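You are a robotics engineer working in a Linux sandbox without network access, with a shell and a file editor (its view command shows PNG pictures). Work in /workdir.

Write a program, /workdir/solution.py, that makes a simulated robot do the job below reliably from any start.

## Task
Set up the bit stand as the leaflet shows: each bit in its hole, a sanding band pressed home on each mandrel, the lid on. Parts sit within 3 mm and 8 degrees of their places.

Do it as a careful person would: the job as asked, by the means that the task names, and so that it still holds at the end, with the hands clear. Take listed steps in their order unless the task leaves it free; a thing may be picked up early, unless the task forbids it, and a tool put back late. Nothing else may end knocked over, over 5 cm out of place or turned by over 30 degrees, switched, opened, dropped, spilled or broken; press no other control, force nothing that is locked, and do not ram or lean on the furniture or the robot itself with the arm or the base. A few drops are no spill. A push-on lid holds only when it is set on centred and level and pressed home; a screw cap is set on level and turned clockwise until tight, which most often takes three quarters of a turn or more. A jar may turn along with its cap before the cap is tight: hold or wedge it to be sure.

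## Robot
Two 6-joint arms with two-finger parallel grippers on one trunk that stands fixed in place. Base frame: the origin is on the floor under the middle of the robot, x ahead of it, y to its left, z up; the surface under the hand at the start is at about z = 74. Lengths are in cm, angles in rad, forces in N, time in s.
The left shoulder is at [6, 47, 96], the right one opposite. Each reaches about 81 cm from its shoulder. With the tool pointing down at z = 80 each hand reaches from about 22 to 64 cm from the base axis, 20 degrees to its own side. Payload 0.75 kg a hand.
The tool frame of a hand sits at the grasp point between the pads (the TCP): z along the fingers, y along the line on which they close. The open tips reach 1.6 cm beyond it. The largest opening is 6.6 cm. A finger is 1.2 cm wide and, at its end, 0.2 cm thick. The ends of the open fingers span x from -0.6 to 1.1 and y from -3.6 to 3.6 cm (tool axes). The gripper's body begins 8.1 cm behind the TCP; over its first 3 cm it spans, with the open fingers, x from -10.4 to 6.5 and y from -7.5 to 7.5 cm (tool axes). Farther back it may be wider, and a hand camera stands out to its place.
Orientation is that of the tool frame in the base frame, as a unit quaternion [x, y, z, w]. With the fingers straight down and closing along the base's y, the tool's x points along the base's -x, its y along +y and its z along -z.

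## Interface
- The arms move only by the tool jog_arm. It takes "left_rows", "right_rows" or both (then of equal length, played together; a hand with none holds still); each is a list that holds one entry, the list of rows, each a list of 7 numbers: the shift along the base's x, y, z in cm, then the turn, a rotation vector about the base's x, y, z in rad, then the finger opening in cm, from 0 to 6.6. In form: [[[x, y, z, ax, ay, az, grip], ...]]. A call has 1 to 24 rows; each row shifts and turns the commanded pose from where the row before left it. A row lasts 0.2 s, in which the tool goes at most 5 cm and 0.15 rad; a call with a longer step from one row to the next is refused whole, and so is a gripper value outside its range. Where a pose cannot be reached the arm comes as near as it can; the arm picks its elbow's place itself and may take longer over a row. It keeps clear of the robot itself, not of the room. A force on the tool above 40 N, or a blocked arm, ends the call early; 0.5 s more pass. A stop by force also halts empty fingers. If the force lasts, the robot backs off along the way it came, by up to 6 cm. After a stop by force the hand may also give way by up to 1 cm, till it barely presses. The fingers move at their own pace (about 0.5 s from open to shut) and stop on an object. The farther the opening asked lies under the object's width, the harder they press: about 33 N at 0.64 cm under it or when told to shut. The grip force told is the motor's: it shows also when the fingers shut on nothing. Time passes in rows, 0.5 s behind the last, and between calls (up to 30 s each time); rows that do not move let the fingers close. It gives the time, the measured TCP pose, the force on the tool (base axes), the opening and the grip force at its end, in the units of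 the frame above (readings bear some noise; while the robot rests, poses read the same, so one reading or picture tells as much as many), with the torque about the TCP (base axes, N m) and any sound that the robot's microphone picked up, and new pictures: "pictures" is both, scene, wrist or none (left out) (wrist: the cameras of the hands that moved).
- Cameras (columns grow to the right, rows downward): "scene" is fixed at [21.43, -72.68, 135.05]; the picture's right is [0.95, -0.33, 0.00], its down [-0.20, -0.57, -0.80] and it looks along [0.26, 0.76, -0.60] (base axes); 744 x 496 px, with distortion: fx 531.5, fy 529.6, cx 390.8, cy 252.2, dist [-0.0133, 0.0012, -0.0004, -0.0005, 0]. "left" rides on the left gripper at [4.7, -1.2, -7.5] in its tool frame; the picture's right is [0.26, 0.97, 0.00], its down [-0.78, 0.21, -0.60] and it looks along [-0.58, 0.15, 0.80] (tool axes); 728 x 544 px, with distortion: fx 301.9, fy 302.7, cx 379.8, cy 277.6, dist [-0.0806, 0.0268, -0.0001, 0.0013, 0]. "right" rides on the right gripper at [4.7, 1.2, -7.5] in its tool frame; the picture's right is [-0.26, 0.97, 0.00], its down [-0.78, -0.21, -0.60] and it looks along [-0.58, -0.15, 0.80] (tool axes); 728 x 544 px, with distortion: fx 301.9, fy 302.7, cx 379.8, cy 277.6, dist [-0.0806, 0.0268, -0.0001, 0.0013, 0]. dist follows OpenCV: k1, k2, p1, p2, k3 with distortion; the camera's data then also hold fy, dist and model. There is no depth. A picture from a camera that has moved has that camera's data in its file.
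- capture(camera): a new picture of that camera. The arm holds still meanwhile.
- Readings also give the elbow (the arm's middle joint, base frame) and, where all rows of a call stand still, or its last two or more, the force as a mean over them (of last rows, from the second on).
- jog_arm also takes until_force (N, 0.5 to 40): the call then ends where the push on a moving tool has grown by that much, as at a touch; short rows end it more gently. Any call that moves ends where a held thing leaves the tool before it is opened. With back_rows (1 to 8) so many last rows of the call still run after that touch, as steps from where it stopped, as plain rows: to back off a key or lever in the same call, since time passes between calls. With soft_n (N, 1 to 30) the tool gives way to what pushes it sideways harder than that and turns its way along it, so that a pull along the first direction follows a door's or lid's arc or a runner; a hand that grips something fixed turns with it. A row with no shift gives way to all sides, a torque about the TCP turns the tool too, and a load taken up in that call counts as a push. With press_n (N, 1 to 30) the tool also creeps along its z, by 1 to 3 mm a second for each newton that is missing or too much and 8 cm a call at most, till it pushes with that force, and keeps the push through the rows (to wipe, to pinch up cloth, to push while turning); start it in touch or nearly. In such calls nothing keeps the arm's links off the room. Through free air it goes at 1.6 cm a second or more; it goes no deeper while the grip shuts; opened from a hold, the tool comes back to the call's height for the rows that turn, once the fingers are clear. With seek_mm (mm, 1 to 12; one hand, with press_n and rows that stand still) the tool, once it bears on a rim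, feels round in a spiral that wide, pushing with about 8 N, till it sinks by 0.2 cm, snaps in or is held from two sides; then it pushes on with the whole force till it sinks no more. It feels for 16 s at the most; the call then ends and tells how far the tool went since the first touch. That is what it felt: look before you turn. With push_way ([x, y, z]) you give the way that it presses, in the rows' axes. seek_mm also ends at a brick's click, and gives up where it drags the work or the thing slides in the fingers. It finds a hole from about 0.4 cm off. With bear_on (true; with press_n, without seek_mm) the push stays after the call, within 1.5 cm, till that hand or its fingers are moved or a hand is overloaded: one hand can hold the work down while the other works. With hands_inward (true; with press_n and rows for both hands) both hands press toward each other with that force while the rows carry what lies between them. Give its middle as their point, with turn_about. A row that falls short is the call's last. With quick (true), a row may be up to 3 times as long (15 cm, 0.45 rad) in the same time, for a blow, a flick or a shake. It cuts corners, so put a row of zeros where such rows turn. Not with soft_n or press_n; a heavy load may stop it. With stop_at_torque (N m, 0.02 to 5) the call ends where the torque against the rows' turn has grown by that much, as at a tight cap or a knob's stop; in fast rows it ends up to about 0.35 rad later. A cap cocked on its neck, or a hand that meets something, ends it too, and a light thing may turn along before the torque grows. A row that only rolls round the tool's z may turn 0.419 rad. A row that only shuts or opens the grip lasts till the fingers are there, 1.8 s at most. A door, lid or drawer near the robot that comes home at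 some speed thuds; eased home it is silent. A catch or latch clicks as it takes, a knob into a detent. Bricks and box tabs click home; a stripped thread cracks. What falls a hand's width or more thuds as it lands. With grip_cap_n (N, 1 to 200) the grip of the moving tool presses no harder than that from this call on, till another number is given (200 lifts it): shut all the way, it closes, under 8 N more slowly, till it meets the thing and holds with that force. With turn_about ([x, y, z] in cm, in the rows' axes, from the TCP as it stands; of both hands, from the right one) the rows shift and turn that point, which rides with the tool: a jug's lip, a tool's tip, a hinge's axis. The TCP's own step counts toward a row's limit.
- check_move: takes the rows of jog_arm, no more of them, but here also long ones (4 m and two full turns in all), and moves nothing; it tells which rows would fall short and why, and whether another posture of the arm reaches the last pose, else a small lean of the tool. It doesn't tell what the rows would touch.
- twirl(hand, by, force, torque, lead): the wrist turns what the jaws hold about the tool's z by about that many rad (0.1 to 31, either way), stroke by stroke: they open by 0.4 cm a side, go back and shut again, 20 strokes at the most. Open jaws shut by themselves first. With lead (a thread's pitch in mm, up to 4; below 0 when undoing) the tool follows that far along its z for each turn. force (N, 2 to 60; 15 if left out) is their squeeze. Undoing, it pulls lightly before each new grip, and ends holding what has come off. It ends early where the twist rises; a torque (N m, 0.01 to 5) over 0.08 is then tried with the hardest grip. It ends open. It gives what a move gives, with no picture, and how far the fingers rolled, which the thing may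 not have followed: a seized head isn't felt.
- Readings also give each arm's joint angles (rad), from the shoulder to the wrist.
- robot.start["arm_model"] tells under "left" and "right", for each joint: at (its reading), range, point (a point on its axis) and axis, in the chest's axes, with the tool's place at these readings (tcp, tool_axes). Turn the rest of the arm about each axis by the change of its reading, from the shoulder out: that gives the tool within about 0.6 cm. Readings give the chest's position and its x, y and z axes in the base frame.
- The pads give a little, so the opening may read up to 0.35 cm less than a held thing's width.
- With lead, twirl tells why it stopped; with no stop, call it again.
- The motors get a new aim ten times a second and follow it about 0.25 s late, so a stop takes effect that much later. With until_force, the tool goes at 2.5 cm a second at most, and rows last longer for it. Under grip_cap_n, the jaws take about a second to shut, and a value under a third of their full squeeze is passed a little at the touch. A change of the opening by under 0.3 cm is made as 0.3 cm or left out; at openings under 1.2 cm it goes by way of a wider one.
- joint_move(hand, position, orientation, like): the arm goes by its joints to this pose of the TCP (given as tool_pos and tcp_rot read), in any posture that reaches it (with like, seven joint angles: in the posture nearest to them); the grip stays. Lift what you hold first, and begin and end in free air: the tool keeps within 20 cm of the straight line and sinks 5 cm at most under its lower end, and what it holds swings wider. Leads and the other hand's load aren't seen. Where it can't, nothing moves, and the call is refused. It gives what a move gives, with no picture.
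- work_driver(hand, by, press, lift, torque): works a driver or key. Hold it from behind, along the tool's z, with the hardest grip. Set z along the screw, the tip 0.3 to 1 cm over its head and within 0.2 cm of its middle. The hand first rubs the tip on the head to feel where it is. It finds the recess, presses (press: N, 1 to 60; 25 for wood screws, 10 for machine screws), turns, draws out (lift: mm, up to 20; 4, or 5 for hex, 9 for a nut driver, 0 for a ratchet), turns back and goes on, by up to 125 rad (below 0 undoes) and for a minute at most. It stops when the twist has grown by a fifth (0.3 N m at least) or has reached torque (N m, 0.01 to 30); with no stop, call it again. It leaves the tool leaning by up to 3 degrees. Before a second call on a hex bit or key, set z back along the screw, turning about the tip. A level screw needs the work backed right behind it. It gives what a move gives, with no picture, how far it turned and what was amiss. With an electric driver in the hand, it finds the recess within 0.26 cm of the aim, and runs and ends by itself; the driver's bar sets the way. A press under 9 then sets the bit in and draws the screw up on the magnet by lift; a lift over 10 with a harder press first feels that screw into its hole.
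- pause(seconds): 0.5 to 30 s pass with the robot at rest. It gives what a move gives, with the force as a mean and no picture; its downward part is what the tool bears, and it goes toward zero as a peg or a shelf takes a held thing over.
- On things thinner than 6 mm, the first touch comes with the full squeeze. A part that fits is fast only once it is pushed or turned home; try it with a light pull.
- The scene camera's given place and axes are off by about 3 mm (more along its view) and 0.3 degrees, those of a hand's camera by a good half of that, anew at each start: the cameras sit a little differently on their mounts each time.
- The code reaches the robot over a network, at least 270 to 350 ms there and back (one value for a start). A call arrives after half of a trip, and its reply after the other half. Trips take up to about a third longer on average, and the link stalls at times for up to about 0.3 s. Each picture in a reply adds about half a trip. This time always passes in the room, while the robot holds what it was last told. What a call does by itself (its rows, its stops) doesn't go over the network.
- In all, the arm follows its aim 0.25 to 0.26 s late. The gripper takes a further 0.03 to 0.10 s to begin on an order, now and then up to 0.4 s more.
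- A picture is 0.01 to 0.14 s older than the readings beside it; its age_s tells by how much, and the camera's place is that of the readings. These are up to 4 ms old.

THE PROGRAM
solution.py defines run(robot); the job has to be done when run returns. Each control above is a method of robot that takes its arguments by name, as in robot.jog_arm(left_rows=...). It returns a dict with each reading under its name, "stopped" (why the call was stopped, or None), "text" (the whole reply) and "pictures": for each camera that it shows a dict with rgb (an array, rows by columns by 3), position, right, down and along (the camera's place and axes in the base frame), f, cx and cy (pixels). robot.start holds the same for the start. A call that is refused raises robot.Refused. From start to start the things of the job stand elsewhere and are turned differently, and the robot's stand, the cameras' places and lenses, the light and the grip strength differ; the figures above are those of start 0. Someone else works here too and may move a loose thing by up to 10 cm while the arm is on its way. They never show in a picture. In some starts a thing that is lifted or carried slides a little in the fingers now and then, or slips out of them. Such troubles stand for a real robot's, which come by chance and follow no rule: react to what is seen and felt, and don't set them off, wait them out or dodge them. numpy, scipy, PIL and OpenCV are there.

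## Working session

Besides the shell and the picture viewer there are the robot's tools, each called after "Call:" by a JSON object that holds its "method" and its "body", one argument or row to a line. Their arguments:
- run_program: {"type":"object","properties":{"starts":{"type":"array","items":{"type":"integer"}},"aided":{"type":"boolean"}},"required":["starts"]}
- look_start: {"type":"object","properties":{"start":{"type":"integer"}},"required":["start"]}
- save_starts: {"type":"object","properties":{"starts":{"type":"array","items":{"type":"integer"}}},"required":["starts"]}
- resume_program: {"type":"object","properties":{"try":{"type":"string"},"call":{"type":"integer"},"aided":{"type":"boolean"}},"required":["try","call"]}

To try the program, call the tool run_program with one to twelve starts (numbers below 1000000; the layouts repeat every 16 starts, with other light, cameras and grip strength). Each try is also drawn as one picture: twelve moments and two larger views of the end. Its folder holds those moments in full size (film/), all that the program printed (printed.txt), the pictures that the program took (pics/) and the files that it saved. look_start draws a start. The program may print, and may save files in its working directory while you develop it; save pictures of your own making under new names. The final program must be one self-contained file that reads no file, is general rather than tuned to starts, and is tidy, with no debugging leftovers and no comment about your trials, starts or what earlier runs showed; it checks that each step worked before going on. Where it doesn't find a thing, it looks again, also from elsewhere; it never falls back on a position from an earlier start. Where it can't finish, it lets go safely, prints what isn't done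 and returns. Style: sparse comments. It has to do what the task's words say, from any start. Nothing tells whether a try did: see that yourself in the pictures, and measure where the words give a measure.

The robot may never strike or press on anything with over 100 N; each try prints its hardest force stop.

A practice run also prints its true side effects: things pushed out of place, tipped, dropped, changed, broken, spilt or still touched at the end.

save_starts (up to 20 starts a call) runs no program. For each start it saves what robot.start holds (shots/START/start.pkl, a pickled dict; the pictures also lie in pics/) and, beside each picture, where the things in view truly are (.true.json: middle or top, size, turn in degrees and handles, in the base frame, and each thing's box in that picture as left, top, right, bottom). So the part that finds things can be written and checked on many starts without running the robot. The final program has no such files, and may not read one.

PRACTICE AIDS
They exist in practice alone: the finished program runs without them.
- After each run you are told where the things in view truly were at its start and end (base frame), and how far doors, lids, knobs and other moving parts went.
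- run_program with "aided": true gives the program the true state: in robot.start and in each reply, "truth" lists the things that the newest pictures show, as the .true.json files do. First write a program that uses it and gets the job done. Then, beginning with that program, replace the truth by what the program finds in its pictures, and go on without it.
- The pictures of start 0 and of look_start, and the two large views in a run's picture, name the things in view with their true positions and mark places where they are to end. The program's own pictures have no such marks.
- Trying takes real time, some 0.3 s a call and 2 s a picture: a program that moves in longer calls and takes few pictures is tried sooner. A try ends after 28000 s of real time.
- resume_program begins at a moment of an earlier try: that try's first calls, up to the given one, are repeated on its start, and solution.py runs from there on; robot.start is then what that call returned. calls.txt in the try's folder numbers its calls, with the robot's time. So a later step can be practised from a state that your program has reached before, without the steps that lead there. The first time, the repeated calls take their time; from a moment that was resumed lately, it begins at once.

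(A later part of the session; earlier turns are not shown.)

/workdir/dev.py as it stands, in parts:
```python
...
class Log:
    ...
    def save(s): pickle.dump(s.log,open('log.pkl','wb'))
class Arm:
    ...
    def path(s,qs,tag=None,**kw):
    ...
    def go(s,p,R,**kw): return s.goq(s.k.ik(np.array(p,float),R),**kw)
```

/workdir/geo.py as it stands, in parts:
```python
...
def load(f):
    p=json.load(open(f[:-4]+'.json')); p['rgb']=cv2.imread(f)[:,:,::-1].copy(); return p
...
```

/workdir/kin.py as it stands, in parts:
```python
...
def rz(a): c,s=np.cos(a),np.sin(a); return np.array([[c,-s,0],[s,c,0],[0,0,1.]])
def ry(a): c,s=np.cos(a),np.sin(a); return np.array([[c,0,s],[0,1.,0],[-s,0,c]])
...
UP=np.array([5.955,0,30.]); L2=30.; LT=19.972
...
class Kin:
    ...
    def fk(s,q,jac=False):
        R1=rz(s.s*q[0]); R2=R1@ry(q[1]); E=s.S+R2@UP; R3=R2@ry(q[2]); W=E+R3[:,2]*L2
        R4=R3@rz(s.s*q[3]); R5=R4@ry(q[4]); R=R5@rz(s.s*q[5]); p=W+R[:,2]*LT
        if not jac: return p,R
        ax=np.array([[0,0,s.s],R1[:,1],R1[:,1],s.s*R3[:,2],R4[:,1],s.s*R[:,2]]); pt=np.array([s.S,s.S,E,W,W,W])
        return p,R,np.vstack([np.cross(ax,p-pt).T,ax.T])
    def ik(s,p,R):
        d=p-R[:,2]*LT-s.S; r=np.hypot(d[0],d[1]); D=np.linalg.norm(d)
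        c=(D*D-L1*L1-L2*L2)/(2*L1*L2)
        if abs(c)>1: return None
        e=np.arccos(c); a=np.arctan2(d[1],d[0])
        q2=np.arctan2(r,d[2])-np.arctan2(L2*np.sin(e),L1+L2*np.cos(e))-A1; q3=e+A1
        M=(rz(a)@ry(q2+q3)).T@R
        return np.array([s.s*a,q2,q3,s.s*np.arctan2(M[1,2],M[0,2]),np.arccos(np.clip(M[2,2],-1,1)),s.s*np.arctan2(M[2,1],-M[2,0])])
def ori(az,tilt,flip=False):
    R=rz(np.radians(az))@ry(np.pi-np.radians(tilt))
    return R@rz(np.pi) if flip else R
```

```bash
cd /workdir; sed 's/, / /g' runs/008_start13/printed.txt | head -16
```

```text
arrive [-2.7  1.5  1.9] [ 1.  -8.5  4.7  2.3 14.9 -1.3] [ 0.8  0.7  1.3  0.1  0.5 -0.2]
A 8 [[3.5 -2.9 -4.7] [2.3 -1.5 4.9] [0.1 0.6 0.3] [-0.6 0.2 0.2] [-0.7 0.2 0.2] [-0.7 0.1 0.3] [-0.6 0.0 0.4] [-0.5 -0.1 0.6] [-0.3 -0.1 0.7]]
A 8 [[-4.0 3.2 6.0] [-0.2 -1.7 10.3] [3.4 -1.6 4.1] [2.2 0.2 -0.9] [-1.6 1.3 -6.0] [-2.9 2.6 -7.2] [-0.8 -0.2 0.2] [-0.4 -0.5 0.8] [0.6 -0.6 1.6]]
A 8 [[4.4 -1.3 -0.4] [2.0 0.3 -4.7] [0.5 0.8 -2.6] [-0.3 0.6 -0.9] [-1.6 1.1 -1.1] [-1.7 0.6 -0.1] [-0.7 -0.8 2.6] [-0.4 -1.4 3.2] [0.9 -2.1 4.0]]
A 8 [[3.9 -1.9 0.0] [0.4 2.2 -7.7] [-2.4 3.0 -9.6] [-0.7 0.5 -0.8] [0.0 -0.6 1.5] [0.1 -0.7 1.8] [0.8 -0.8 2.3] [1.6 -1.6 3.1] [0.8 -0.1 0.1]]
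B 8 [[0.1 -4.4 3.5] [-1.1 1.4 4.5] [0.1 0.5 5.6] [2.4 -2.1 7.1] [0.8 -0.8 2.3] [-1.9 0.8 -1.4] [-2.2 0.7 -1.7] [0.3 0.9 0.2] [0.3 0.5 -0.0]]
B 8 [[-4.0 5.0 -1.2] [-1.3 -1.1 -6.1] [-2.4 1.1 -6.7] [-1.5 0.2 -3.2] [-0.3 0.6 -2.1] [-0.1 0.8 -1.4] [0.4 0.5 0.1] [-0.0 -1.2 0.6] [0.3 -0.9 0.7]]
B 8 [[2.1 -2.7 -2.1] [1.4 -1.5 4.2] [-0.7 0.8 2.2] [0.2 -0.5 2.9] [1.3 -1.5 3.6] [-1.4 1.6 -1.6] [-1.2 1.4 -1.4] [0.9 -0.8 2.1] [0.8 -0.8 1.9]]
B 8 [[-1.7 2.2 2.7] [-0.8 1.2 2.6] [-0.2 0.3 0.7] [0.6 -0.1 -0.3] [0.4 -0.2 -0.5] [0.3 -0.4 -0.6] [-0.6 -0.7 -0.8] [-0.1 0.0 -1.0] [-0.7 0.4 -1.6]]
C 8 [[1.6 -0.4 0.1] [4.5 -1.7 -0.8] [-1.7 0.8 -0.6] [1.1 -0.7 0.9] [-0.3 0.5 -0.6] [-0.2 -0.1 1.3] [0.4 -1.0 1.3] [-1.4 1.4 -1.5] [1.8 -1.1 0.2]]
C 8 [[1.9 0.8 -2.1] [0.6 2.0 -0.2] [-0.1 -0.5 -0.1] [-0.8 -0.7 0.0] [-0.7 1.1 -0.7] [2.1 -1.4 3.7] [-1.9 1.3 -3.1] [1.0 0.5 -1.3] [-0.2 -2.1 0.4]]
C 8 [[-3.1 0.7 -3.9] [1.3 -1.4 1.8] [-0.9 0.7 -0.6] [0.5 -1.1 0.9] [0.4 -0.3 0.1] [-1.7 1.6 -2.1] [1.3 -1.5 1.3] [1.5 0.7 -0.8] [-0.4 1.5 -0.1]]
C 8 [[0.0 0.1 3.1] [-0.3 -0.3 -0.7] [-0.9 0.3 -0.8] [0.6 -1.7 0.7] [-0.9 1.9 -1.2] [1.3 -0.2 1.8] [-1.8 0.5 -1.9] [2.6 -1.0 3.2] [-0.2 0.2 -1.7]]
arrive [-0.5  1.1  3.8] [  1.   -6.5  -9.3  39.2  22.3 -46. ] [ 1.   0.7  1.4 -0.9  0.5 -2. ]
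A 8 [[0.4 1.2 -1.2] [1.0 0.7 0.9] [1.2 0.7 1.2] [0.6 -0.3 1.9] [0.0 -1.1 2.5] [0.6 -1.4 3.2] [0.3 -1.1 1.9] [0.1 -0.8 1.2] [-0.5 -0.4 0.1]]
A 8 [[-1.4 -2.1 -3.8] [0.5 0.7 -4.7] [0.1 0.5 -1.5] [-0.4 1.2 -2.3] [-0.7 1.7 -2.7] [0.0 0.6 0.0] [0.4 0.0 1.2] [-0.1 -0.7 1.5] [0.2 -0.8 1.9]]
```

```bash
cd /workdir; cat > t7.py <<'EOF'
from geo import *
from scipy.optimize import least_squares
import matplotlib; 
EOF
python3 t7.py; cat > t7.py <<'EOF'
from geo import *
from scipy.optimize import least_squares
def fineq(k,r,h):
    q0=np.delete(r[h+'_joint angles'],2); P=np.array(r[h+'_tool_pos']); Q=Rot.from_quat(r[h+'_tcp_rot']); E=np.array(r[h+'_elbow'])
    def f(q):
        p,R=k.fk(q); e=k.S+rz(k.s*q[0])@ry(q[1])@UP
        return np.r_[(p-P)/0.01,(Rot.from_matrix(R)*Q.inv()).as_rotvec()/0.0008,(q-q0)/0.0006,(e-E)/0.01]
    s=least_squares(f,q0); return s.x,s.fun
if __name__=='__main__':
  log=pickle.load(open('runs/008_start13/log.pkl','rb'))
  k=Kin('left')
  np.set_printoptions(precision=1,suppress=True,linewidth=200)
  res=[]
  for i,(n,kw,r,tag) in enumerate(log[3:45]):
    q,f=fineq(k,r,'left'); res.append(f)
    if i==0: q0=tag[1]
    print(r['time_s'],*['%6.1f %6.1f |'%((tag[1]-q0)[j]*1000,(q-q0)[j]*1000) for j in range(5)],r['left_contact_force'])
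  print(np.array(res).std(0),np.array(res).mean(0))
EOF
python3 t7.py
```

```text
7.3    0.0    1.1 |    0.0   -8.2 |    0.0    4.6 |    0.0    2.5 |    0.0   14.6 | [1.0, -0.9, 3.2]
8.4   -1.4    1.2 |   22.2   16.8 |  -25.2  -11.2 |    1.0    3.4 |    3.1   14.5 | [-6.9, 6.1, 0.7]
9.5   -2.9   -0.2 |   22.7   20.2 |  -44.6  -34.5 |   -0.7    3.8 |   22.0   35.8 | [-5.6, 6.3, 0.8]
10.6   -3.9   -1.1 |   20.9   20.2 |  -42.4  -34.8 |    0.4    3.3 |   21.7   35.6 | [-3.5, 3.5, 0.6]
11.7   -3.3   -1.2 |   18.7   20.3 |  -39.1  -34.9 |   -0.0    3.2 |   20.6   35.6 | [-1.8, 1.8, 0.7]
12.8   -2.6   -1.3 |   16.3   20.3 |  -35.4  -34.7 |   -0.5    3.2 |   19.2   35.6 | [1.0, -2.1, 0.5]
13.8   -1.8   -1.3 |   13.9   20.3 |  -32.2  -34.4 |   -1.3    3.2 |   18.3   35.6 | [3.0, -3.6, -0.4]
14.9   -1.0   -1.3 |   11.9   20.4 |  -30.0  -34.1 |   -2.1    3.2 |   18.1   35.6 | [3.6, -3.0, 0.0]
16.0   -0.2   -1.1 |   10.0   20.1 |  -28.8  -33.1 |   -3.1    3.3 |   18.7   35.2 | [3.5, -5.0, -0.5]
17.0    1.6   -1.3 |  -16.0   13.0 |   -1.5  -10.5 |   -4.7    0.4 |   17.3   35.7 | [6.0, -6.6, -3.2]
18.1    4.1    3.9 |  -28.4   -3.5 |  -16.3   -5.0 |  -11.5   -6.8 |   44.1   52.3 | [2.6, -2.3, -3.5]
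19.2    1.2    4.1 |  -23.0   -3.6 |  -41.2  -24.0 |  -11.4   -8.3 |   63.8   73.4 | [-0.2, 1.0, -4.0]
20.4   -2.2    0.3 |  -17.2   -3.3 |  -48.7  -38.7 |   -8.3   -7.6 |   65.8   77.8 | [-2.2, 2.4, -1.2]
21.4   -1.5   -0.1 |  -14.8   -3.3 |  -31.1  -39.3 |   -6.0   -4.6 |   45.9   68.7 | [2.0, -2.1, 0.6]
22.5   -0.6   -0.3 |  -16.1   -3.2 |   -2.0  -11.9 |   -2.5   -2.6 |   18.1   40.5 | [3.5, -3.6, -0.6]
23.6    0.8   -0.1 |  -17.5   -3.5 |    0.1   -9.2 |   -3.9   -1.6 |   17.3   39.3 | [4.1, -4.6, -0.7]
24.6    2.1    0.8 |  -18.4   -3.7 |   -1.2   -6.9 |   -5.6   -1.4 |   19.3   39.4 | [4.8, -4.8, -0.9]
25.7    2.0    0.8 |  -18.1   -3.7 |   -7.6   -6.3 |   -6.5   -1.0 |   25.4   40.2 | [0.2, 0.2, -2.6]
26.8   -2.8   -0.8 |   -4.5   -4.5 |  -31.7  -19.8 |   -3.2   -0.6 |   36.3   49.7 | [-4.1, 5.3, -0.3]
27.9   -6.1   -2.2 |    6.8    3.7 |  -35.6  -27.8 |    1.4    1.0 |   29.2   50.0 | [-5.4, 5.9, 0.3]
29.0   -7.9   -3.5 |   10.3    8.5 |  -32.6  -30.2 |    4.4    2.9 |   22.9   48.1 | [-5.7, 4.9, 1.6]
30.1   -8.3   -4.5 |    9.9    9.2 |  -28.2  -30.1 |    5.5    5.1 |   19.0   40.8 | [-2.1, 1.7, 2.0]
31.1   -7.4   -5.7 |    5.7    8.4 |  -16.0  -24.3 |    6.0    7.7 |   11.0   33.7 | [1.7, -2.9, 1.3]
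32.2   -5.7   -6.3 |    1.0    9.4 |   -6.5  -18.4 |    5.2    8.0 |    6.0   32.3 | [3.5, -3.0, 1.8]
33.4   -3.7   -6.5 |   -2.7    9.3 |   -9.1  -16.4 |    1.8    7.8 |   12.1   32.5 | [2.7, -3.2, -1.4]
34.4   -1.3   -4.5 |   -5.1    9.4 |  -16.2  -16.4 |   -2.3    3.2 |   21.4   39.9 | [-0.1, -0.8, -1.1]
35.5    0.1   -3.8 |   -4.1    9.1 |  -32.8  -21.8 |   -6.2    0.4 |   36.7   54.3 | [-2.5, 1.6, -3.9]
36.5   -3.2   -3.8 |    9.3    9.2 |  -58.2  -45.8 |   -4.8    0.1 |   49.0   65.6 | [-5.5, 4.6, -1.4]
37.6   -6.6   -7.6 |   16.8    8.4 |  -44.3  -45.9 |    2.2    6.4 |   27.9   52.8 | [-0.4, -0.5, 2.5]
38.7   -7.0   -7.3 |   20.2   11.8 |  -15.0  -18.7 |    8.6   10.0 |   -4.6   19.4 | [0.6, -1.0, 1.5]
39.8   -6.7   -7.5 |   18.9   11.7 |   -9.4  -10.3 |    9.0   10.5 |   -8.8   12.2 | [1.4, -2.2, 2.7]
40.8   -5.9   -7.5 |   17.8   12.1 |  -13.0  -10.1 |    7.3   10.5 |   -4.2   12.2 | [-1.2, 2.7, 1.9]
41.9   -5.1   -6.8 |   16.7   12.3 |  -17.7   -9.7 |    5.3    9.5 |    1.5   14.4 | [-1.8, 3.4, 0.4]
43.0   -5.3   -6.6 |   16.5   12.6 |  -26.1  -10.5 |    3.9    7.7 |   10.0   22.2 | [-2.9, 3.2, -0.1]
44.0   -5.5   -6.1 |   18.8   12.8 |  -42.2  -22.0 |    1.8    5.7 |   23.7   32.9 | [-5.2, 5.3, 0.0]
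45.1   -6.6   -5.9 |   20.7   12.4 |  -46.1  -24.6 |    2.5    5.5 |   25.9   35.9 | [-4.7, 5.8, 0.6]
46.2    0.7   -0.4 |   37.3   29.8 |  -70.4  -53.7 |   -6.3   -1.2 |   32.8   44.5 | [-5.7, 6.5, 1.1]
47.3    0.5   -0.1 |   15.0   30.0 |  -58.9  -53.5 |   -7.8   -1.2 |   43.7   53.1 | [3.7, -1.8, -0.9]
48.4   -3.1   -0.5 |    7.4   29.5 |  -65.8  -53.7 |   -6.3   -1.1 |   58.4   72.8 | [0.1, -1.4, -3.0]
49.5   -3.8   -0.9 |    7.6   29.3 |  -86.9  -71.6 |   -8.6   -4.5 |   79.2   92.3 | [-0.1, -0.2, -3.8]
50.6   -4.0   -2.3 |   20.2   29.4 |  -94.7  -82.1 |   -7.8   -4.7 |   74.5   93.8 | [-2.1, 2.6, -1.0]
51.7    0.4   -2.4 |    4.9   29.1 |  -79.4  -82.4 |  -11.9   -6.9 |   74.1   93.5 | [5.0, -6.2, -2.5]
[0.8 1.  1.  0.7 0.7 0.8 0.9 0.9 1.3 0.6 0.5 0.5 2.3 2.6 1.5] [-0.2 -0.2 -0.   0.8 -0.1 -0.5  0.1  0.4 -0.5  0.4 -0.5  0.5  0.8  0.5  0.8]Traceback (most recent call last):
  File "/workdir/t7.py", line 3, in <module>
    import matplotlib;
    ^^^^^^^^^^^^^^^^^
ModuleNotFoundError: No module named 'matplotlib'
```

```bash
cd /workdir; cat > solution.py <<'EOF'
import sys; sys.path.append('/workdir')
from dev import *
from t7 import fineq
def run(robot):
    robot=Log(robot)
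    L=Arm(robot,'left'); Rr=Arm(robot,'right')
    L.R=ori(0,0); Rr.R=ori(0,0)
    Rr.go([30,-30,100],ori(0,0))
    P,O=np.array([46,0,86.]),ori(-54,33)
    L.go(P,O); q0=L.qc.copy()
    for j,st,n in ((4,0.002,20),(3,0.003,14),(5,0.003,12)):
        for i in range(n):
            q=L.qc.copy(); q[j]+=st; L.path([q])
            m,_=fineq(L.k,L.r,'left')
            print(j,'%5.1f |'%((q-q0)[j]*1000),*['%6.1f'%v for v in (m-q0)*1000],L.r['left_contact_force'])
    robot.save()
EOF
```

```text
(no output)
```

Call:
{"method": "run_program", "body": {
  "starts": [13],
  "aided": true
}}

```text
start 13: the program ran to its end; ended at 56 s after 48 calls; force stops 0; side effects: none; picture: runs/009_start13/film.png
truly, at the start (base frame, cm): bit stand base middle [48.9, 5.2, 75.3], turned 37.0 degrees; ceramic flame bit middle [54.2, 25.0, 77.1], turned -86.0 degrees; silicone polisher bit middle [50.4, 21.1, 77.2], turned -86.0 degrees; nylon brush bit middle [53.8, 28.6, 77.1], turned -86.0 degrees; band mandrel middle [49.9, 28.3, 77.0], turned -86.0 degrees; band mandrel middle [50.2, 24.7, 77.0], turned -86.0 degrees; band mandrel middle [53.6, 32.2, 77.0], turned -86.0 degrees; band mandrel middle [54.5, 21.4, 77.0], turned -86.0 degrees; bit stand lid middle [55.2, -33.1, 77.7], turned 103.0 degrees; brown sanding band middle [50.2, -7.3, 74.4], turned 3.0 degrees; yellow sanding band middle [33.1, -17.6, 74.4], turned 8.0 degrees; pink sanding band middle [60.4, -8.5, 74.4], turned 17.0 degrees; blue sanding band middle [36.5, -36.0, 74.4], turned -180.0 degrees; bit board middle [52.0, 26.6, 75.2], turned -86.0 degrees; band board middle [52.7, -27.9, 74.6], turned -94.0 degrees
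truly, at the end (base frame, cm): bit stand base middle [48.9, 5.2, 75.3], turned 37.0 degrees; ceramic flame bit middle [54.2, 25.0, 77.1], turned -86.0 degrees; silicone polisher bit middle [50.4, 21.1, 77.2], turned -86.0 degrees; nylon brush bit middle [53.8, 28.6, 77.1], turned -86.0 degrees; band mandrel middle [49.9, 28.3, 77.0], turned -86.0 degrees; band mandrel middle [50.2, 24.7, 77.0], turned -86.0 degrees; band mandrel middle [53.6, 32.2, 77.0], turned -86.0 degrees; band mandrel middle [54.5, 21.4, 77.0], turned -86.0 degrees; bit stand lid middle [55.2, -33.1, 77.7], turned 103.0 degrees; brown sanding band middle [50.2, -7.3, 74.4], turned 3.0 degrees; yellow sanding band middle [33.1, -17.6, 74.4], turned 8.0 degrees; pink sanding band middle [60.4, -8.5, 74.4], turned 17.0 degrees; blue sanding band middle [36.5, -36.0, 74.4], turned -180.0 degrees; bit board middle [52.0, 26.6, 75.2], turned -86.0 degrees; bit stand leaflet middle [75.1, 4.3, 87.3], turned -84.0 degrees; band board middle [52.7, -27.9, 74.6], turned -94.0 degrees
 5.6, 0.4]
4  22.0 |    0.0    3.2   -2.3    6.7   46.4   -6.9 [-1.8, 2.6, 0.5]
4  24.0 |    0.0    3.3   -2.5    6.7   46.2   -6.9 [-2.2, 1.9, 0.4]
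4  26.0 |   -0.1    3.3   -2.6    6.7   46.2   -6.9 [-2.2, 1.5, 0.8]
4  28.0 |   -0.1    3.5   -6.2   -0.8   55.3   -2.8 [-6.2, 6.1, 0.9]
4  30.0 |   -0.1    3.8   -7.3   -1.7   56.4   -2.9 [-4.8, 3.6, 1.7]
4  32.0 |   -0.1    3.9   -7.5   -1.7   56.3   -2.9 [-0.4, 1.5, 0.3]
4  34.0 |   -0.0    4.0   -7.3   -0.8   56.3   -2.8 [-0.4, 1.1, -0.1]
4  36.0 |   -0.1    4.1   -7.2    1.0   56.1   -3.2 [-3.2, 2.4, 1.3]
4  38.0 |   -0.0    4.1   -6.9    1.0   56.1   -3.2 [0.8, -1.3, 0.4]
4  40.0 |   -0.1    4.3   -6.7    1.4   56.3   -3.4 [0.8, -0.5, 0.4]
3   3.0 |   -0.0    4.3   -7.1    5.0   69.0   -2.5 [-3.9, 4.8, 0.0]
3   6.0 |   -0.0    4.6   -7.3    4.6   66.9   -2.8 [-2.9, 4.0, 1.0]
3   9.0 |   -0.1    4.9   -8.2    4.6   67.4   -2.8 [-2.8, 3.8, 1.5]
3  12.0 |   -0.4    5.6   -9.1   20.6   70.5  -12.3 [-4.7, 5.4, 0.5]
3  15.0 |   -0.9    5.7   -9.4   22.1   70.3  -12.0 [-5.2, 4.8, 0.0]
3  18.0 |   -1.0    6.0  -10.7   17.0   68.9   -2.8 [0.7, 0.4, 1.0]
3  21.0 |   -1.0    5.9   -9.8   17.0   67.2   -2.8 [0.3, -0.2, 0.5]
3  24.0 |   -2.7    6.7  -10.7   32.7   67.1  -14.1 [-2.1, 1.4, -0.7]
3  27.0 |   -3.7    7.0  -11.4   35.9   68.9  -14.4 [-1.7, 2.0, 0.0]
3  30.0 |   -3.7    7.0  -11.4   35.9   68.9  -14.4 [-1.7, 1.5, -0.3]
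3  33.0 |   -3.5    7.1  -11.5   34.8   69.3  -13.2 [-2.8, 3.2, -0.5]
3  36.0 |   -2.6    7.1  -11.6   29.7   70.0    2.0 [-3.4, 3.1, 0.2]
3  39.0 |   -2.5    7.4  -11.3   43.2   62.1   -3.3 [0.4, -0.7, 0.4]
3  42.0 |   -2.4    7.4  -10.9   43.1   63.5   -3.8 [1.6, -1.7, 0.2]
5   3.0 |   -2.4    7.5  -10.5   43.1   63.5   -3.8 [0.9, 0.6, 0.7]
5   6.0 |   -2.0    7.6  -10.3   43.0   63.5   -3.7 [0.7, -0.7, 1.5]
5   9.0 |   -2.0    7.6   -9.8   41.8   63.4    4.4 [1.0, -1.6, 1.7]
5  12.0 |   -2.0    7.7   -9.5   41.8   63.4    4.4 [1.8, -0.6, 1.6]
5  15.0 |   -2.1    7.6   -9.5   41.5   63.4    5.1 [2.1, -2.3, 1.4]
5  18.0 |   -2.0    7.7   -9.2   39.8   63.6   13.8 [0.5, -0.2, 0.0]
5  21.0 |   -1.9    8.1   -9.4   38.0   65.2   16.4 [-2.2, 2.1, -0.9]
5  24.0 |   -1.9    8.1   -9.4   38.0   65.2   16.4 [-1.3, 2.3, -0.6]
5  27.0 |   -1.4    8.1   -9.2   45.4   65.7   19.4 [-1.6, 0.5, 0.1]
5  30.0 |   -1.5    8.1   -9.1   46.0   65.7   19.2 [-0.5, 0.6, -0.5]
5  33.0 |   -1.5    8.2   -9.4   45.6   67.2   19.2 [-3.7, 3.8, 0.4]
5  36.0 |   -1.5    8.4   -9.6   42.8   63.2   28.0 [0.9, -0.1, 1.3]
```

```bash
cd /workdir; head -24 $(ls -d runs/*start13 | tail -1)/printed.txt
```

```text
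4   2.0 |    1.7   -0.0    0.0   -1.5   18.9   -2.3 [-3.1, 2.0, 1.1]
4   4.0 |    1.5    0.1    0.1   -0.6   18.7   -1.5 [-1.5, 2.8, 0.9]
4   6.0 |    1.8    0.3    0.2   -0.7   18.5   -3.0 [-2.0, 2.6, 0.9]
4   8.0 |    0.5    1.9   -1.1    8.1   28.4   -8.6 [-3.4, 3.9, 0.1]
4  10.0 |   -0.0    2.3   -1.7    8.7   28.5   -8.9 [-3.5, 3.2, 1.2]
4  12.0 |    0.0    2.8   -2.9    1.3   32.7   -7.4 [-2.9, 3.6, 0.0]
4  14.0 |   -0.2    2.8   -2.6    1.5   32.3   -6.7 [-2.6, 2.6, -0.2]
4  16.0 |   -0.2    2.8   -2.6    1.5   32.3   -6.7 [1.7, -1.1, 0.3]
4  18.0 |   -0.1    2.9   -2.3    1.5   32.4   -6.7 [0.9, -1.6, 0.7]
4  20.0 |    0.0    3.2   -2.3    6.7   46.4   -6.9 [-4.2, 5.6, 0.4]
4  22.0 |    0.0    3.2   -2.3    6.7   46.4   -6.9 [-1.8, 2.6, 0.5]
4  24.0 |    0.0    3.3   -2.5    6.7   46.2   -6.9 [-2.2, 1.9, 0.4]
4  26.0 |   -0.1    3.3   -2.6    6.7   46.2   -6.9 [-2.2, 1.5, 0.8]
4  28.0 |   -0.1    3.5   -6.2   -0.8   55.3   -2.8 [-6.2, 6.1, 0.9]
4  30.0 |   -0.1    3.8   -7.3   -1.7   56.4   -2.9 [-4.8, 3.6, 1.7]
4  32.0 |   -0.1    3.9   -7.5   -1.7   56.3   -2.9 [-0.4, 1.5, 0.3]
4  34.0 |   -0.0    4.0   -7.3   -0.8   56.3   -2.8 [-0.4, 1.1, -0.1]
4  36.0 |   -0.1    4.1   -7.2    1.0   56.1   -3.2 [-3.2, 2.4, 1.3]
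4  38.0 |   -0.0    4.1   -6.9    1.0   56.1   -3.2 [0.8, -1.3, 0.4]
4  40.0 |   -0.1    4.3   -6.7    1.4   56.3   -3.4 [0.8, -0.5, 0.4]
3   3.0 |   -0.0    4.3   -7.1    5.0   69.0   -2.5 [-3.9, 4.8, 0.0]
3   6.0 |   -0.0    4.6   -7.3    4.6   66.9   -2.8 [-2.9, 4.0, 1.0]
3   9.0 |   -0.1    4.9   -8.2    4.6   67.4   -2.8 [-2.8, 3.8, 1.5]
3  12.0 |   -0.4    5.6   -9.1   20.6   70.5  -12.3 [-4.7, 5.4, 0.5]
```

```bash
cd /workdir; cat > t8.py <<'EOF'
from geo import *
from t7 import fineq
from scipy.optimize import least_squares
k=Kin('left')
np.set_printoptions(precision=1,suppress=True,linewidth=200)
def data(run,lo,hi):
    log=pickle.load(open(f'runs/{run}/log.pkl','rb'))
    R=Rot.from_quat([0,1,0,0]); p=np.array(log[0][2]['left_tool_pos']); out=[]
    for i,(n,kw,r,tag) in enumerate(log):
        if 'left_rows' not in kw: continue
        for row in kw['left_rows'][0]: p=p+row[:3]; R=Rot.from_rotvec(row[3:6])*R
        if lo<=i<hi: out.append((p,R,fineq(k,r,'left')[0]))
    return out
def play(A,b,d,q0):
    q=q0; o=[]
    for a in A: q=np.clip(q,a+b-d,a+b+d); o.append(q)
    return np.array(o)
modes={'exact':lambda R:R,'quat2':lambda R:Rot.from_quat(R.as_quat().round(2)),'rotvec2':lambda R:Rot.from_rotvec(R.as_rotvec().round(2)),
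 'deg':lambda R:Rot.from_euler('xyz',R.as_euler('xyz',degrees=True).round(),degrees=True),'mat2':lambda R:Rot.from_matrix(R.as_matrix().round(2))}
for run,lo,hi in (('009_start13',3,60),('004_start3',3,117)):
  D=data(run,lo,hi); Q=np.array([d[2] for d in D])*1000
  for m,f in modes.items():
    A=np.array([k.ik(p,f(R).as_matrix()) for p,R,_ in D])*1000; o=[]
    for j in range(6):
        best=min(((np.std(play(A[:,j],b,d,Q[0,j])-Q[:,j]),b,d) for b in np.mean(Q[:,j]-A[:,j])+np.arange(-8,9,1.) for d in np.arange(0,20,1.)))
        o.append('%.1f(b%.0f d%.0f)'%best)
    print(run,m,*o)
EOF
python3 t8.py
```

```text
009_start13 exact 1.3(b-9 d1) 2.4(b1 d1) 3.7(b-15 d5) 3.9(b4 d6) 4.6(b19 d1) 3.8(b-9 d1)
009_start13 quat2 0.9(b-9 d4) 1.5(b3 d4) 1.7(b-14 d19) 6.6(b-1 d16) 5.2(b16 d12) 5.4(b-11 d18)
009_start13 rotvec2 1.2(b-9 d6) 2.3(b5 d3) 3.5(b-15 d14) 4.7(b5 d7) 5.3(b26 d6) 5.1(b-6 d5)
009_start13 deg 0.9(b-9 d13) 2.0(b5 d4) 3.0(b-18 d18) 4.9(b-5 d12) 6.4(b27 d6) 7.4(b-0 d15)
009_start13 mat2 0.9(b-9 d2) 2.0(b-2 d0) 2.9(b-14 d5) 3.8(b1 d3) 4.4(b22 d5) 3.6(b-15 d3)
004_start3 exact 1.3(b-8 d0) 1.6(b4 d16) 4.0(b-3 d1) 5.3(b3 d5) 3.4(b18 d4) 6.0(b-11 d1)
004_start3 quat2 2.2(b-2 d2) 1.7(b8 d14) 4.6(b10 d11) 9.0(b4 d19) 5.4(b24 d15) 10.4(b-1 d19)
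004_start3 rotvec2 1.4(b1 d1) 1.6(b9 d16) 3.0(b-3 d6) 5.7(b-0 d9) 3.7(b18 d9) 6.7(b3 d7)
004_start3 deg 2.4(b2 d1) 1.6(b5 d16) 4.0(b10 d8) 10.5(b-6 d16) 6.9(b13 d7) 11.2(b6 d15)
004_start3 mat2 1.1(b-1 d1) 1.6(b4 d16) 2.7(b-2 d4) 5.1(b-3 d5) 3.5(b19 d6) 5.5(b-12 d2)
```

```bash
cd /workdir; cat > t9.py <<'EOF'
from geo import *
from t7 import fineq
import itertools
k=Kin('left')
np.set_printoptions(precision=1,suppress=True,linewidth=200)
def data(run,lo,hi):
    log=pickle.load(open(f'runs/{run}/log.pkl','rb')); print(log[0][2]['left_tcp_rot'])
    R=Rot.from_quat([0,1,0,0]); p=np.array(log[0][2]['left_tool_pos']); out=[]
    for i,(n,kw,r,tag) in enumerate(log):
        if 'left_rows' not in kw: continue
        for row in kw['left_rows'][0]: p=p+row[:3]; R=Rot.from_rotvec(row[3:6])*R
        if lo<=i<hi: out.append((p,R,fineq(k,r,'left')[0]))
    return out
def two(R,a,b):
    M=R.as_matrix().round(2); u=M[:,:,a]; v=M[:,:,b]; u=u/np.linalg.norm(u,axis=1)[:,None]; v=v-u*(u*v).sum(1)[:,None]; v/=np.linalg.norm(v,axis=1)[:,None]
    M[:,:,a]=u; M[:,:,b]=v; c=3-a-b; M[:,:,c]=np.cross(M[:,:,(c+1)%3],M[:,:,(c+2)%3]); return Rot.from_matrix(M)
modes={'exact':lambda R:R,'quat2':lambda R:Rot.from_quat(R.as_quat().round(2)),'rotvec2':lambda R:Rot.from_rotvec(R.as_rotvec().round(2)),
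 'deg':lambda R:Rot.from_euler('xyz',R.as_euler('xyz',degrees=True).round(),degrees=True),'eul2':lambda R:Rot.from_euler('xyz',R.as_euler('xyz').round(2)),'zy':lambda R:two(R,2,1),'zx':lambda R:two(R,2,0)}
for run,lo,hi in (('009_start13',3,60),('004_start3',3,117)):
  D=data(run,lo,hi); Q=np.array([d[2] for d in D])*1000
  R0=Rot.concatenate([d[1] for d in D]); A0=np.array([k.ik(p,R.as_matrix()) for p,R,_ in D]); Ji=np.array([np.linalg.inv(k.fk(a,True)[2])[:,3:] for a in A0])
  offs=np.array(list(itertools.product(np.arange(-18,18.1,2),np.arange(-18,18.1,2),np.arange(-8,8.1,2))))/1000
  for m,f in modes.items():
    W=np.array([(f(R0*Rot.from_rotvec(o))*R0.inv()).as_rotvec() for o in offs])
    A=(A0+np.einsum('njk,onk->onj',Ji,W))*1000
    d=np.array([2,14,9,4,5,4.]); A-=(A-Q).mean(1,keepdims=True); q=np.tile(Q[0],(len(offs),1)); E=[]
    for i in range(len(Q)): q=np.clip(q,A[:,i]-d,A[:,i]+d); E.append(q-Q[i])
    S=np.array(E).std(0); b=np.argsort((S[:,3:]**2).sum(1))[:2]
    print(run,m,[(offs[i]*1000,S[i]) for i in b])
EOF
time python3 t9.py
```

```text
[0.002, 1.0, 0.006, -0.006]
009_start13 exact [(array([ 18., -18.,   0.]), array([1.3, 2.4, 3.7, 4. , 4.6, 4. ])), (array([ 18., -18.,   8.]), array([1.3, 2.4, 3.7, 4. , 4.6, 4. ]))]
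009_start13 quat2 [(array([-16.,   6.,  -6.]), array([1.2, 2.4, 4.2, 7.4, 5.1, 6.4])), (array([-16.,   4.,  -6.]), array([0.9, 2.4, 4. , 7. , 7.3, 5.7]))]
009_start13 rotvec2 [(array([ -8., -16.,  -6.]), array([1. , 2.4, 3.5, 4.3, 4.2, 3.8])), (array([-14.,  10.,   0.]), array([1.2, 2.4, 2.8, 4.4, 3. , 4.7]))]
009_start13 deg [(array([ 18., -10.,   6.]), array([1. , 2.4, 3.7, 6.2, 5.6, 7.7])), (array([16.,  8.,  6.]), array([0.9, 2.4, 3.5, 6.3, 5.6, 7.7]))]
009_start13 eul2 [(array([ -2., -16.,  -2.]), array([0.9, 2.4, 3.3, 3.8, 3.6, 5.1])), (array([-2., -6., -2.]), array([0.9, 2.4, 3.3, 3.8, 3.5, 5.3]))]
009_start13 zy [(array([10.,  4.,  2.]), array([1.1, 2.4, 2.6, 4.3, 3.8, 4.4])), (array([-12., -16.,   4.]), array([1. , 2.4, 2.9, 4.2, 4.3, 4.1]))]
009_start13 zx [(array([-12., -16.,  -2.]), array([1. , 2.4, 2.9, 4.2, 4.3, 4.2])), (array([-12., -16.,  -6.]), array([1. , 2.4, 2.9, 4.2, 4.3, 4.3]))]
[0.001, 1.0, 0.005, -0.006]
004_start3 exact [(array([10.,  6., -4.]), array([1.6, 1.8, 8.8, 5.2, 3.6, 6. ])), (array([10.,  6.,  0.]), array([1.6, 1.8, 8.8, 5.2, 3.6, 6. ]))]
004_start3 quat2 [(array([ 2., 10., -8.]), array([ 1.9,  1.7,  3.5, 10.1,  8.3,  9.6])), (array([-16.,  18.,  -4.]), array([ 1.8,  1.6,  3.9, 10.1,  7.1, 10.7]))]
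004_start3 rotvec2 [(array([10., -4., -8.]), array([1.3, 2.3, 4.4, 5.7, 4. , 6. ])), (array([8., 0., 8.]), array([1.4, 1.8, 5.4, 6. , 4.1, 6. ]))]
004_start3 deg [(array([ 8., -8.,  2.]), array([1.7, 1.7, 4.6, 6.6, 5.6, 7.9])), (array([ 8., -8.,  4.]), array([1.6, 1.7, 4.6, 6.6, 5.6, 8.1]))]
004_start3 eul2 [(array([16., -8., -6.]), array([1.8, 1.9, 6.9, 5.9, 4.2, 6.7])), (array([ 18., -14.,  -6.]), array([1.8, 1.8, 6. , 6.4, 3.8, 6.8]))]
004_start3 zy [(array([-6., 16.,  4.]), array([1.7, 1.7, 5.1, 5.7, 4.5, 6. ])), (array([10., -8.,  2.]), array([1.7, 1.8, 5.6, 5.5, 4.5, 6.2]))]
004_start3 zx [(array([10., -8., -8.]), array([1.7, 1.8, 5.6, 5.5, 4.5, 6.3])), (array([10., -8., -6.]), array([1.7, 1.8, 5.6, 5.5, 4.5, 6.4]))]
real	0m11.013s
user	0m11.070s
sys	0m0.132s
```

```bash
cd /workdir; cat > solution.py <<'EOF'
import sys; sys.path.append('/workdir')
from dev import *
from t7 import fineq
def run(robot):
    robot=Log(robot)
    L=Arm(robot,'left'); Rr=Arm(robot,'right')
    L.R=ori(0,0); Rr.R=ori(0,0)
    Rr.go([30,-30,100],ori(0,0))
    P,O=np.array([46,0,86.]),ori(-54,33)
    L.go(P,O); q0=L.qc.copy(); q=q0.copy()
    ex=np.array([0,0,0,.06,.06,.06]); out=[]
    for j,st,n in ((4,0.0,4),(4,0.0015,24),(5,0.002,16),(3,0.002,16)):
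        for i in range(n):
            q[j]+=st; L.path([q-ex*f for f in (1,1,.6,.3,.1,0)])
            m,_=fineq(L.k,L.r,'left')
            e=(Rot.from_matrix(L.k.fk(m)[1]@L.R.T).as_rotvec()*1000)
            out.append(' '.join(['%d %5.1f |'%(j,(q-q0)[j]*1000),*['%6.1f'%v for v in (m-q)*1000],'|',*['%6.1f'%v for v in e],'|',*['%.4f'%v for v in Rot.from_matrix(L.R).as_quat()]]))
    open('out.txt','w').write('\n'.join(out))
    robot.save()
EOF
```

```text
(no output)
```

Call:
{"method": "run_program", "body": {
  "starts": [13],
  "aided": true
}}

```text
start 13: the program ran to its end; ended at 131 s after 62 calls; force stops 0; side effects: none; picture: runs/010_start13/film.png
truly, at the start (base frame, cm): bit stand base middle [48.9, 5.2, 75.3], turned 37.0 degrees; ceramic flame bit middle [54.2, 25.0, 77.1], turned -86.0 degrees; silicone polisher bit middle [50.4, 21.1, 77.2], turned -86.0 degrees; nylon brush bit middle [53.8, 28.6, 77.1], turned -86.0 degrees; band mandrel middle [49.9, 28.3, 77.0], turned -86.0 degrees; band mandrel middle [50.2, 24.7, 77.0], turned -86.0 degrees; band mandrel middle [53.6, 32.2, 77.0], turned -86.0 degrees; band mandrel middle [54.5, 21.4, 77.0], turned -86.0 degrees; bit stand lid middle [55.2, -33.1, 77.7], turned 103.0 degrees; brown sanding band middle [50.2, -7.3, 74.4], turned 3.0 degrees; yellow sanding band middle [33.1, -17.6, 74.4], turned 8.0 degrees; pink sanding band middle [60.4, -8.5, 74.4], turned 17.0 degrees; blue sanding band middle [36.5, -36.0, 74.4], turned -180.0 degrees; bit board middle [52.0, 26.6, 75.2], turned -86.0 degrees; band board middle [52.7, -27.9, 74.6], turned -94.0 degrees
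truly, at the end (base frame, cm): bit stand base middle [48.9, 5.2, 75.3], turned 37.0 degrees; ceramic flame bit middle [54.2, 25.0, 77.1], turned -86.0 degrees; silicone polisher bit middle [50.4, 21.1, 77.2], turned -86.0 degrees; nylon brush bit middle [53.8, 28.6, 77.1], turned -86.0 degrees; band mandrel middle [49.9, 28.3, 77.0], turned -86.0 degrees; band mandrel middle [50.2, 24.7, 77.0], turned -86.0 degrees; band mandrel middle [53.6, 32.2, 77.0], turned -86.0 degrees; band mandrel middle [54.5, 21.4, 77.0], turned -86.0 degrees; bit stand lid middle [55.2, -33.1, 77.7], turned 103.0 degrees; brown sanding band middle [50.2, -7.3, 74.4], turned 3.0 degrees; yellow sanding band middle [33.1, -17.6, 74.4], turned 8.0 degrees; pink sanding band middle [60.4, -8.5, 74.4], turned 17.0 degrees; blue sanding band middle [36.5, -36.0, 74.4], turned -180.0 degrees; bit board middle [52.0, 26.6, 75.2], turned -86.0 degrees; bit stand leaflet middle [75.1, 4.3, 87.3], turned -84.0 degrees; band board middle [52.7, -27.9, 74.6], turned -94.0 degrees
```

```bash
cd /workdir; cat $(ls -d runs/*start13 | tail -1)/out.txt
```

```text
4   0.0 |    0.8    4.3   -1.0    5.1   13.4  -15.9 |   14.1    8.0  -13.3 | 0.4353 0.8543 -0.1289 0.2531
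4   0.0 |    0.6    4.3   -1.9   -3.1   23.3   -5.0 |   22.0   13.3   -8.2 | 0.4353 0.8543 -0.1289 0.2531
4   0.0 |    0.6    4.4   -1.8    1.0   18.2  -10.3 |   17.8   10.4  -10.5 | 0.4353 0.8543 -0.1289 0.2531
4   0.0 |    0.2    4.4    3.2    1.6   19.8   -9.3 |   22.0   15.8   -9.1 | 0.4353 0.8543 -0.1289 0.2531
4   1.5 |    2.1    4.9   -1.2   -7.9   25.5    2.0 |   25.3   15.5   -5.8 | 0.4354 0.8545 -0.1287 0.2524
4   3.0 |    1.4    5.4   -2.3    2.9   14.9  -10.3 |   14.5    9.8  -10.1 | 0.4355 0.8547 -0.1285 0.2517
4   4.5 |    1.2    6.0   -0.4   -1.8   20.6   -6.6 |   22.2   13.8   -9.3 | 0.4357 0.8548 -0.1283 0.2510
4   6.0 |    1.1    5.1    1.8   -0.5    8.5   -8.6 |   14.2    6.2   -9.4 | 0.4358 0.8550 -0.1281 0.2503
4   7.5 |    1.0    5.5    1.5    0.9   17.4   -8.7 |   19.9   13.4   -9.5 | 0.4359 0.8552 -0.1278 0.2496
4   9.0 |    1.0    5.4    1.7   -1.6   16.1  -12.0 |   21.6    9.6  -13.3 | 0.4360 0.8553 -0.1276 0.2490
4  10.5 |    1.2    5.4    2.8   -0.6   16.5  -11.4 |   22.0   11.5  -12.6 | 0.4362 0.8555 -0.1274 0.2483
4  12.0 |    1.1    5.4    3.0   -7.6   15.2   -1.6 |   22.3   10.1   -6.9 | 0.4363 0.8557 -0.1272 0.2476
4  13.5 |    1.0    5.0    1.4    0.8   18.3  -11.8 |   21.1   12.3  -12.3 | 0.4364 0.8558 -0.1269 0.2469
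4  15.0 |    1.1    6.3   -0.1   -9.0   16.9    0.0 |   22.2    9.6   -6.2 | 0.4365 0.8560 -0.1267 0.2462
4  16.5 |   -0.1    5.4    0.5    1.8   18.5   -9.2 |   19.5   14.0   -8.6 | 0.4367 0.8562 -0.1265 0.2455
4  18.0 |    0.6    6.2    0.1   -8.1   16.1    0.0 |   21.3    9.8   -5.3 | 0.4368 0.8563 -0.1263 0.2448
4  19.5 |    0.6    4.8    3.4    2.7    8.1   -5.2 |   12.0   10.6   -4.6 | 0.4369 0.8565 -0.1261 0.2442
4  21.0 |    0.3    4.5    3.6    4.5   16.4  -16.0 |   19.9   13.0  -13.5 | 0.4370 0.8567 -0.1258 0.2435
4  22.5 |    0.7    5.0    2.3    0.6   18.6   -9.0 |   21.2   14.2   -9.8 | 0.4372 0.8568 -0.1256 0.2428
4  24.0 |    1.5    5.9    0.2   -2.6   17.7   -5.4 |   20.5   12.1   -8.7 | 0.4373 0.8570 -0.1254 0.2421
4  25.5 |    1.4    6.4   -5.1   -6.2   17.1   -1.9 |   17.6    7.5   -7.1 | 0.4374 0.8572 -0.1252 0.2414
4  27.0 |    1.6    6.5   -5.0  -12.7   15.1    4.3 |   18.4    4.5   -4.5 | 0.4375 0.8573 -0.1250 0.2407
4  28.5 |    1.6    6.6   -2.8   -5.6   10.6   -4.8 |   15.3    3.9   -9.0 | 0.4376 0.8575 -0.1247 0.2400
4  30.0 |    1.6    6.7   -2.8   -4.0   17.7   -2.9 |   19.0   10.8   -7.3 | 0.4378 0.8577 -0.1245 0.2393
4  31.5 |    1.8    6.7   -2.6   -6.1   16.7    2.0 |   18.2   10.9   -4.1 | 0.4379 0.8578 -0.1243 0.2387
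4  33.0 |    2.0    6.9   -2.2   -6.0   11.1    0.2 |   15.0    6.7   -5.3 | 0.4380 0.8580 -0.1241 0.2380
4  34.5 |    1.9    6.9   -1.8   -2.7   15.2   -2.9 |   17.2   10.7   -6.8 | 0.4381 0.8581 -0.1238 0.2373
4  36.0 |   -0.3    7.1   -2.0   -4.2   13.5   -4.4 |   17.4    8.0   -6.4 | 0.4382 0.8583 -0.1236 0.2366
5   2.0 |   -0.1    7.4   -5.2   -4.5   21.8   -4.6 |   21.4   11.5   -7.7 | 0.4374 0.8587 -0.1239 0.2365
5   4.0 |    0.2    7.5   -5.7   -6.3   19.9    1.5 |   19.1   11.1   -3.2 | 0.4365 0.8592 -0.1241 0.2363
5   6.0 |    1.8    7.3   -5.9   -8.2   18.9   -1.1 |   19.9    7.8   -7.7 | 0.4357 0.8596 -0.1243 0.2362
5   8.0 |    1.1    7.5   -5.9   -2.6   12.5   -9.9 |   14.7    3.8  -11.8 | 0.4348 0.8601 -0.1246 0.2361
5  10.0 |    1.2    7.7   -3.7   -1.1   19.1   -5.5 |   19.1   12.8   -8.1 | 0.4339 0.8605 -0.1248 0.2360
5  12.0 |    1.7    7.8   -3.7   -2.0   17.0   -2.9 |   17.4   11.8   -6.5 | 0.4331 0.8609 -0.1250 0.2358
5  14.0 |    1.3    7.7   -4.6    2.8   19.2   -8.8 |   17.0   13.5   -9.3 | 0.4322 0.8614 -0.1253 0.2357
5  16.0 |    1.4    8.3   -5.0   -2.3   15.1  -10.7 |   17.9    6.6  -12.8 | 0.4314 0.8618 -0.1255 0.2356
5  18.0 |    1.3    8.4   -5.2   -6.5   19.9   -6.1 |   22.4    8.8  -10.9 | 0.4305 0.8622 -0.1257 0.2355
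5  20.0 |    0.8    8.4   -5.4    0.6   12.6  -14.8 |   15.3    4.9  -14.5 | 0.4296 0.8626 -0.1260 0.2353
5  22.0 |    0.9    8.7   -5.6   -5.0   15.8   -4.4 |   18.0    7.7   -8.2 | 0.4288 0.8631 -0.1262 0.2352
5  24.0 |    1.1    9.8   -7.7   -4.2   23.9   -1.2 |   21.7   14.5   -5.9 | 0.4279 0.8635 -0.1264 0.2351
5  26.0 |    1.1    9.7  -12.5   -4.1   20.1   -3.4 |   15.9    7.8   -7.5 | 0.4270 0.8639 -0.1267 0.2350
5  28.0 |    0.9   10.5  -14.1   -1.0   19.9   -5.0 |   13.7    8.5   -7.3 | 0.4262 0.8644 -0.1269 0.2348
5  30.0 |    1.0   10.7  -13.8    3.8   19.0  -12.0 |   12.5    8.6  -11.4 | 0.4253 0.8648 -0.1272 0.2347
5  32.0 |    0.3   11.2  -14.8   -5.2   25.7   -1.7 |   19.4   11.0   -6.1 | 0.4244 0.8652 -0.1274 0.2346
3   2.0 |   -0.2   11.6  -17.4   -0.7   26.4   -7.2 |   17.1   10.9   -8.6 | 0.4239 0.8655 -0.1281 0.2343
3   4.0 |   -0.0   12.0  -17.6    2.4   28.8  -14.4 |   19.2   11.8  -14.0 | 0.4233 0.8657 -0.1288 0.2340
3   6.0 |    0.5   12.8  -21.2    3.2   31.1   -9.1 |   16.8   14.3   -9.9 | 0.4227 0.8660 -0.1295 0.2337
3   8.0 |    0.4   13.1  -21.5    4.7   26.0  -10.9 |   12.7   11.0  -10.3 | 0.4221 0.8662 -0.1302 0.2335
3  10.0 |    0.3   13.1  -21.1   -5.6   25.8    0.7 |   15.6    9.0   -4.4 | 0.4215 0.8665 -0.1309 0.2332
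3  12.0 |    0.2   13.2  -21.0   -5.5   24.0    0.9 |   14.4    8.0   -4.0 | 0.4209 0.8668 -0.1316 0.2329
3  14.0 |    0.1   14.5  -21.9    6.0   22.4  -15.3 |   11.2    8.2  -13.1 | 0.4203 0.8670 -0.1323 0.2326
3  16.0 |   -0.8   14.7  -21.5    3.5   22.3  -12.6 |   12.3    8.0  -10.9 | 0.4197 0.8673 -0.1331 0.2323
3  18.0 |   -0.5   14.7  -20.4   -1.1   20.5   -5.7 |   12.6    7.3   -6.9 | 0.4191 0.8675 -0.1338 0.2320
3  20.0 |    0.7   14.7  -20.3   -2.0   26.0   -3.9 |   16.7   11.4   -7.6 | 0.4185 0.8678 -0.1345 0.2318
3  22.0 |    0.8   14.7  -19.8   -4.4   24.3   -6.8 |   18.0    7.6  -11.0 | 0.4179 0.8680 -0.1352 0.2315
3  24.0 |    0.4   14.9  -20.1    3.1   26.0  -13.5 |   16.5   11.0  -13.6 | 0.4173 0.8683 -0.1359 0.2312
3  26.0 |   -0.6   15.2  -21.8   -2.8   18.9   -6.0 |   11.9    4.3   -7.8 | 0.4167 0.8685 -0.1366 0.2309
3  28.0 |   -2.0   16.1  -22.8    4.1   26.2  -11.3 |   14.2   11.7   -9.0 | 0.4161 0.8688 -0.1373 0.2306
3  30.0 |   -1.8   16.3  -22.8   -6.0   28.8   -7.4 |   21.3    8.4  -10.3 | 0.4155 0.8690 -0.1380 0.2303
3  32.0 |   -1.7   16.5  -23.3   -7.0   29.6    0.8 |   19.9   11.7   -3.8 | 0.4149 0.8693 -0.1387 0.2301
```

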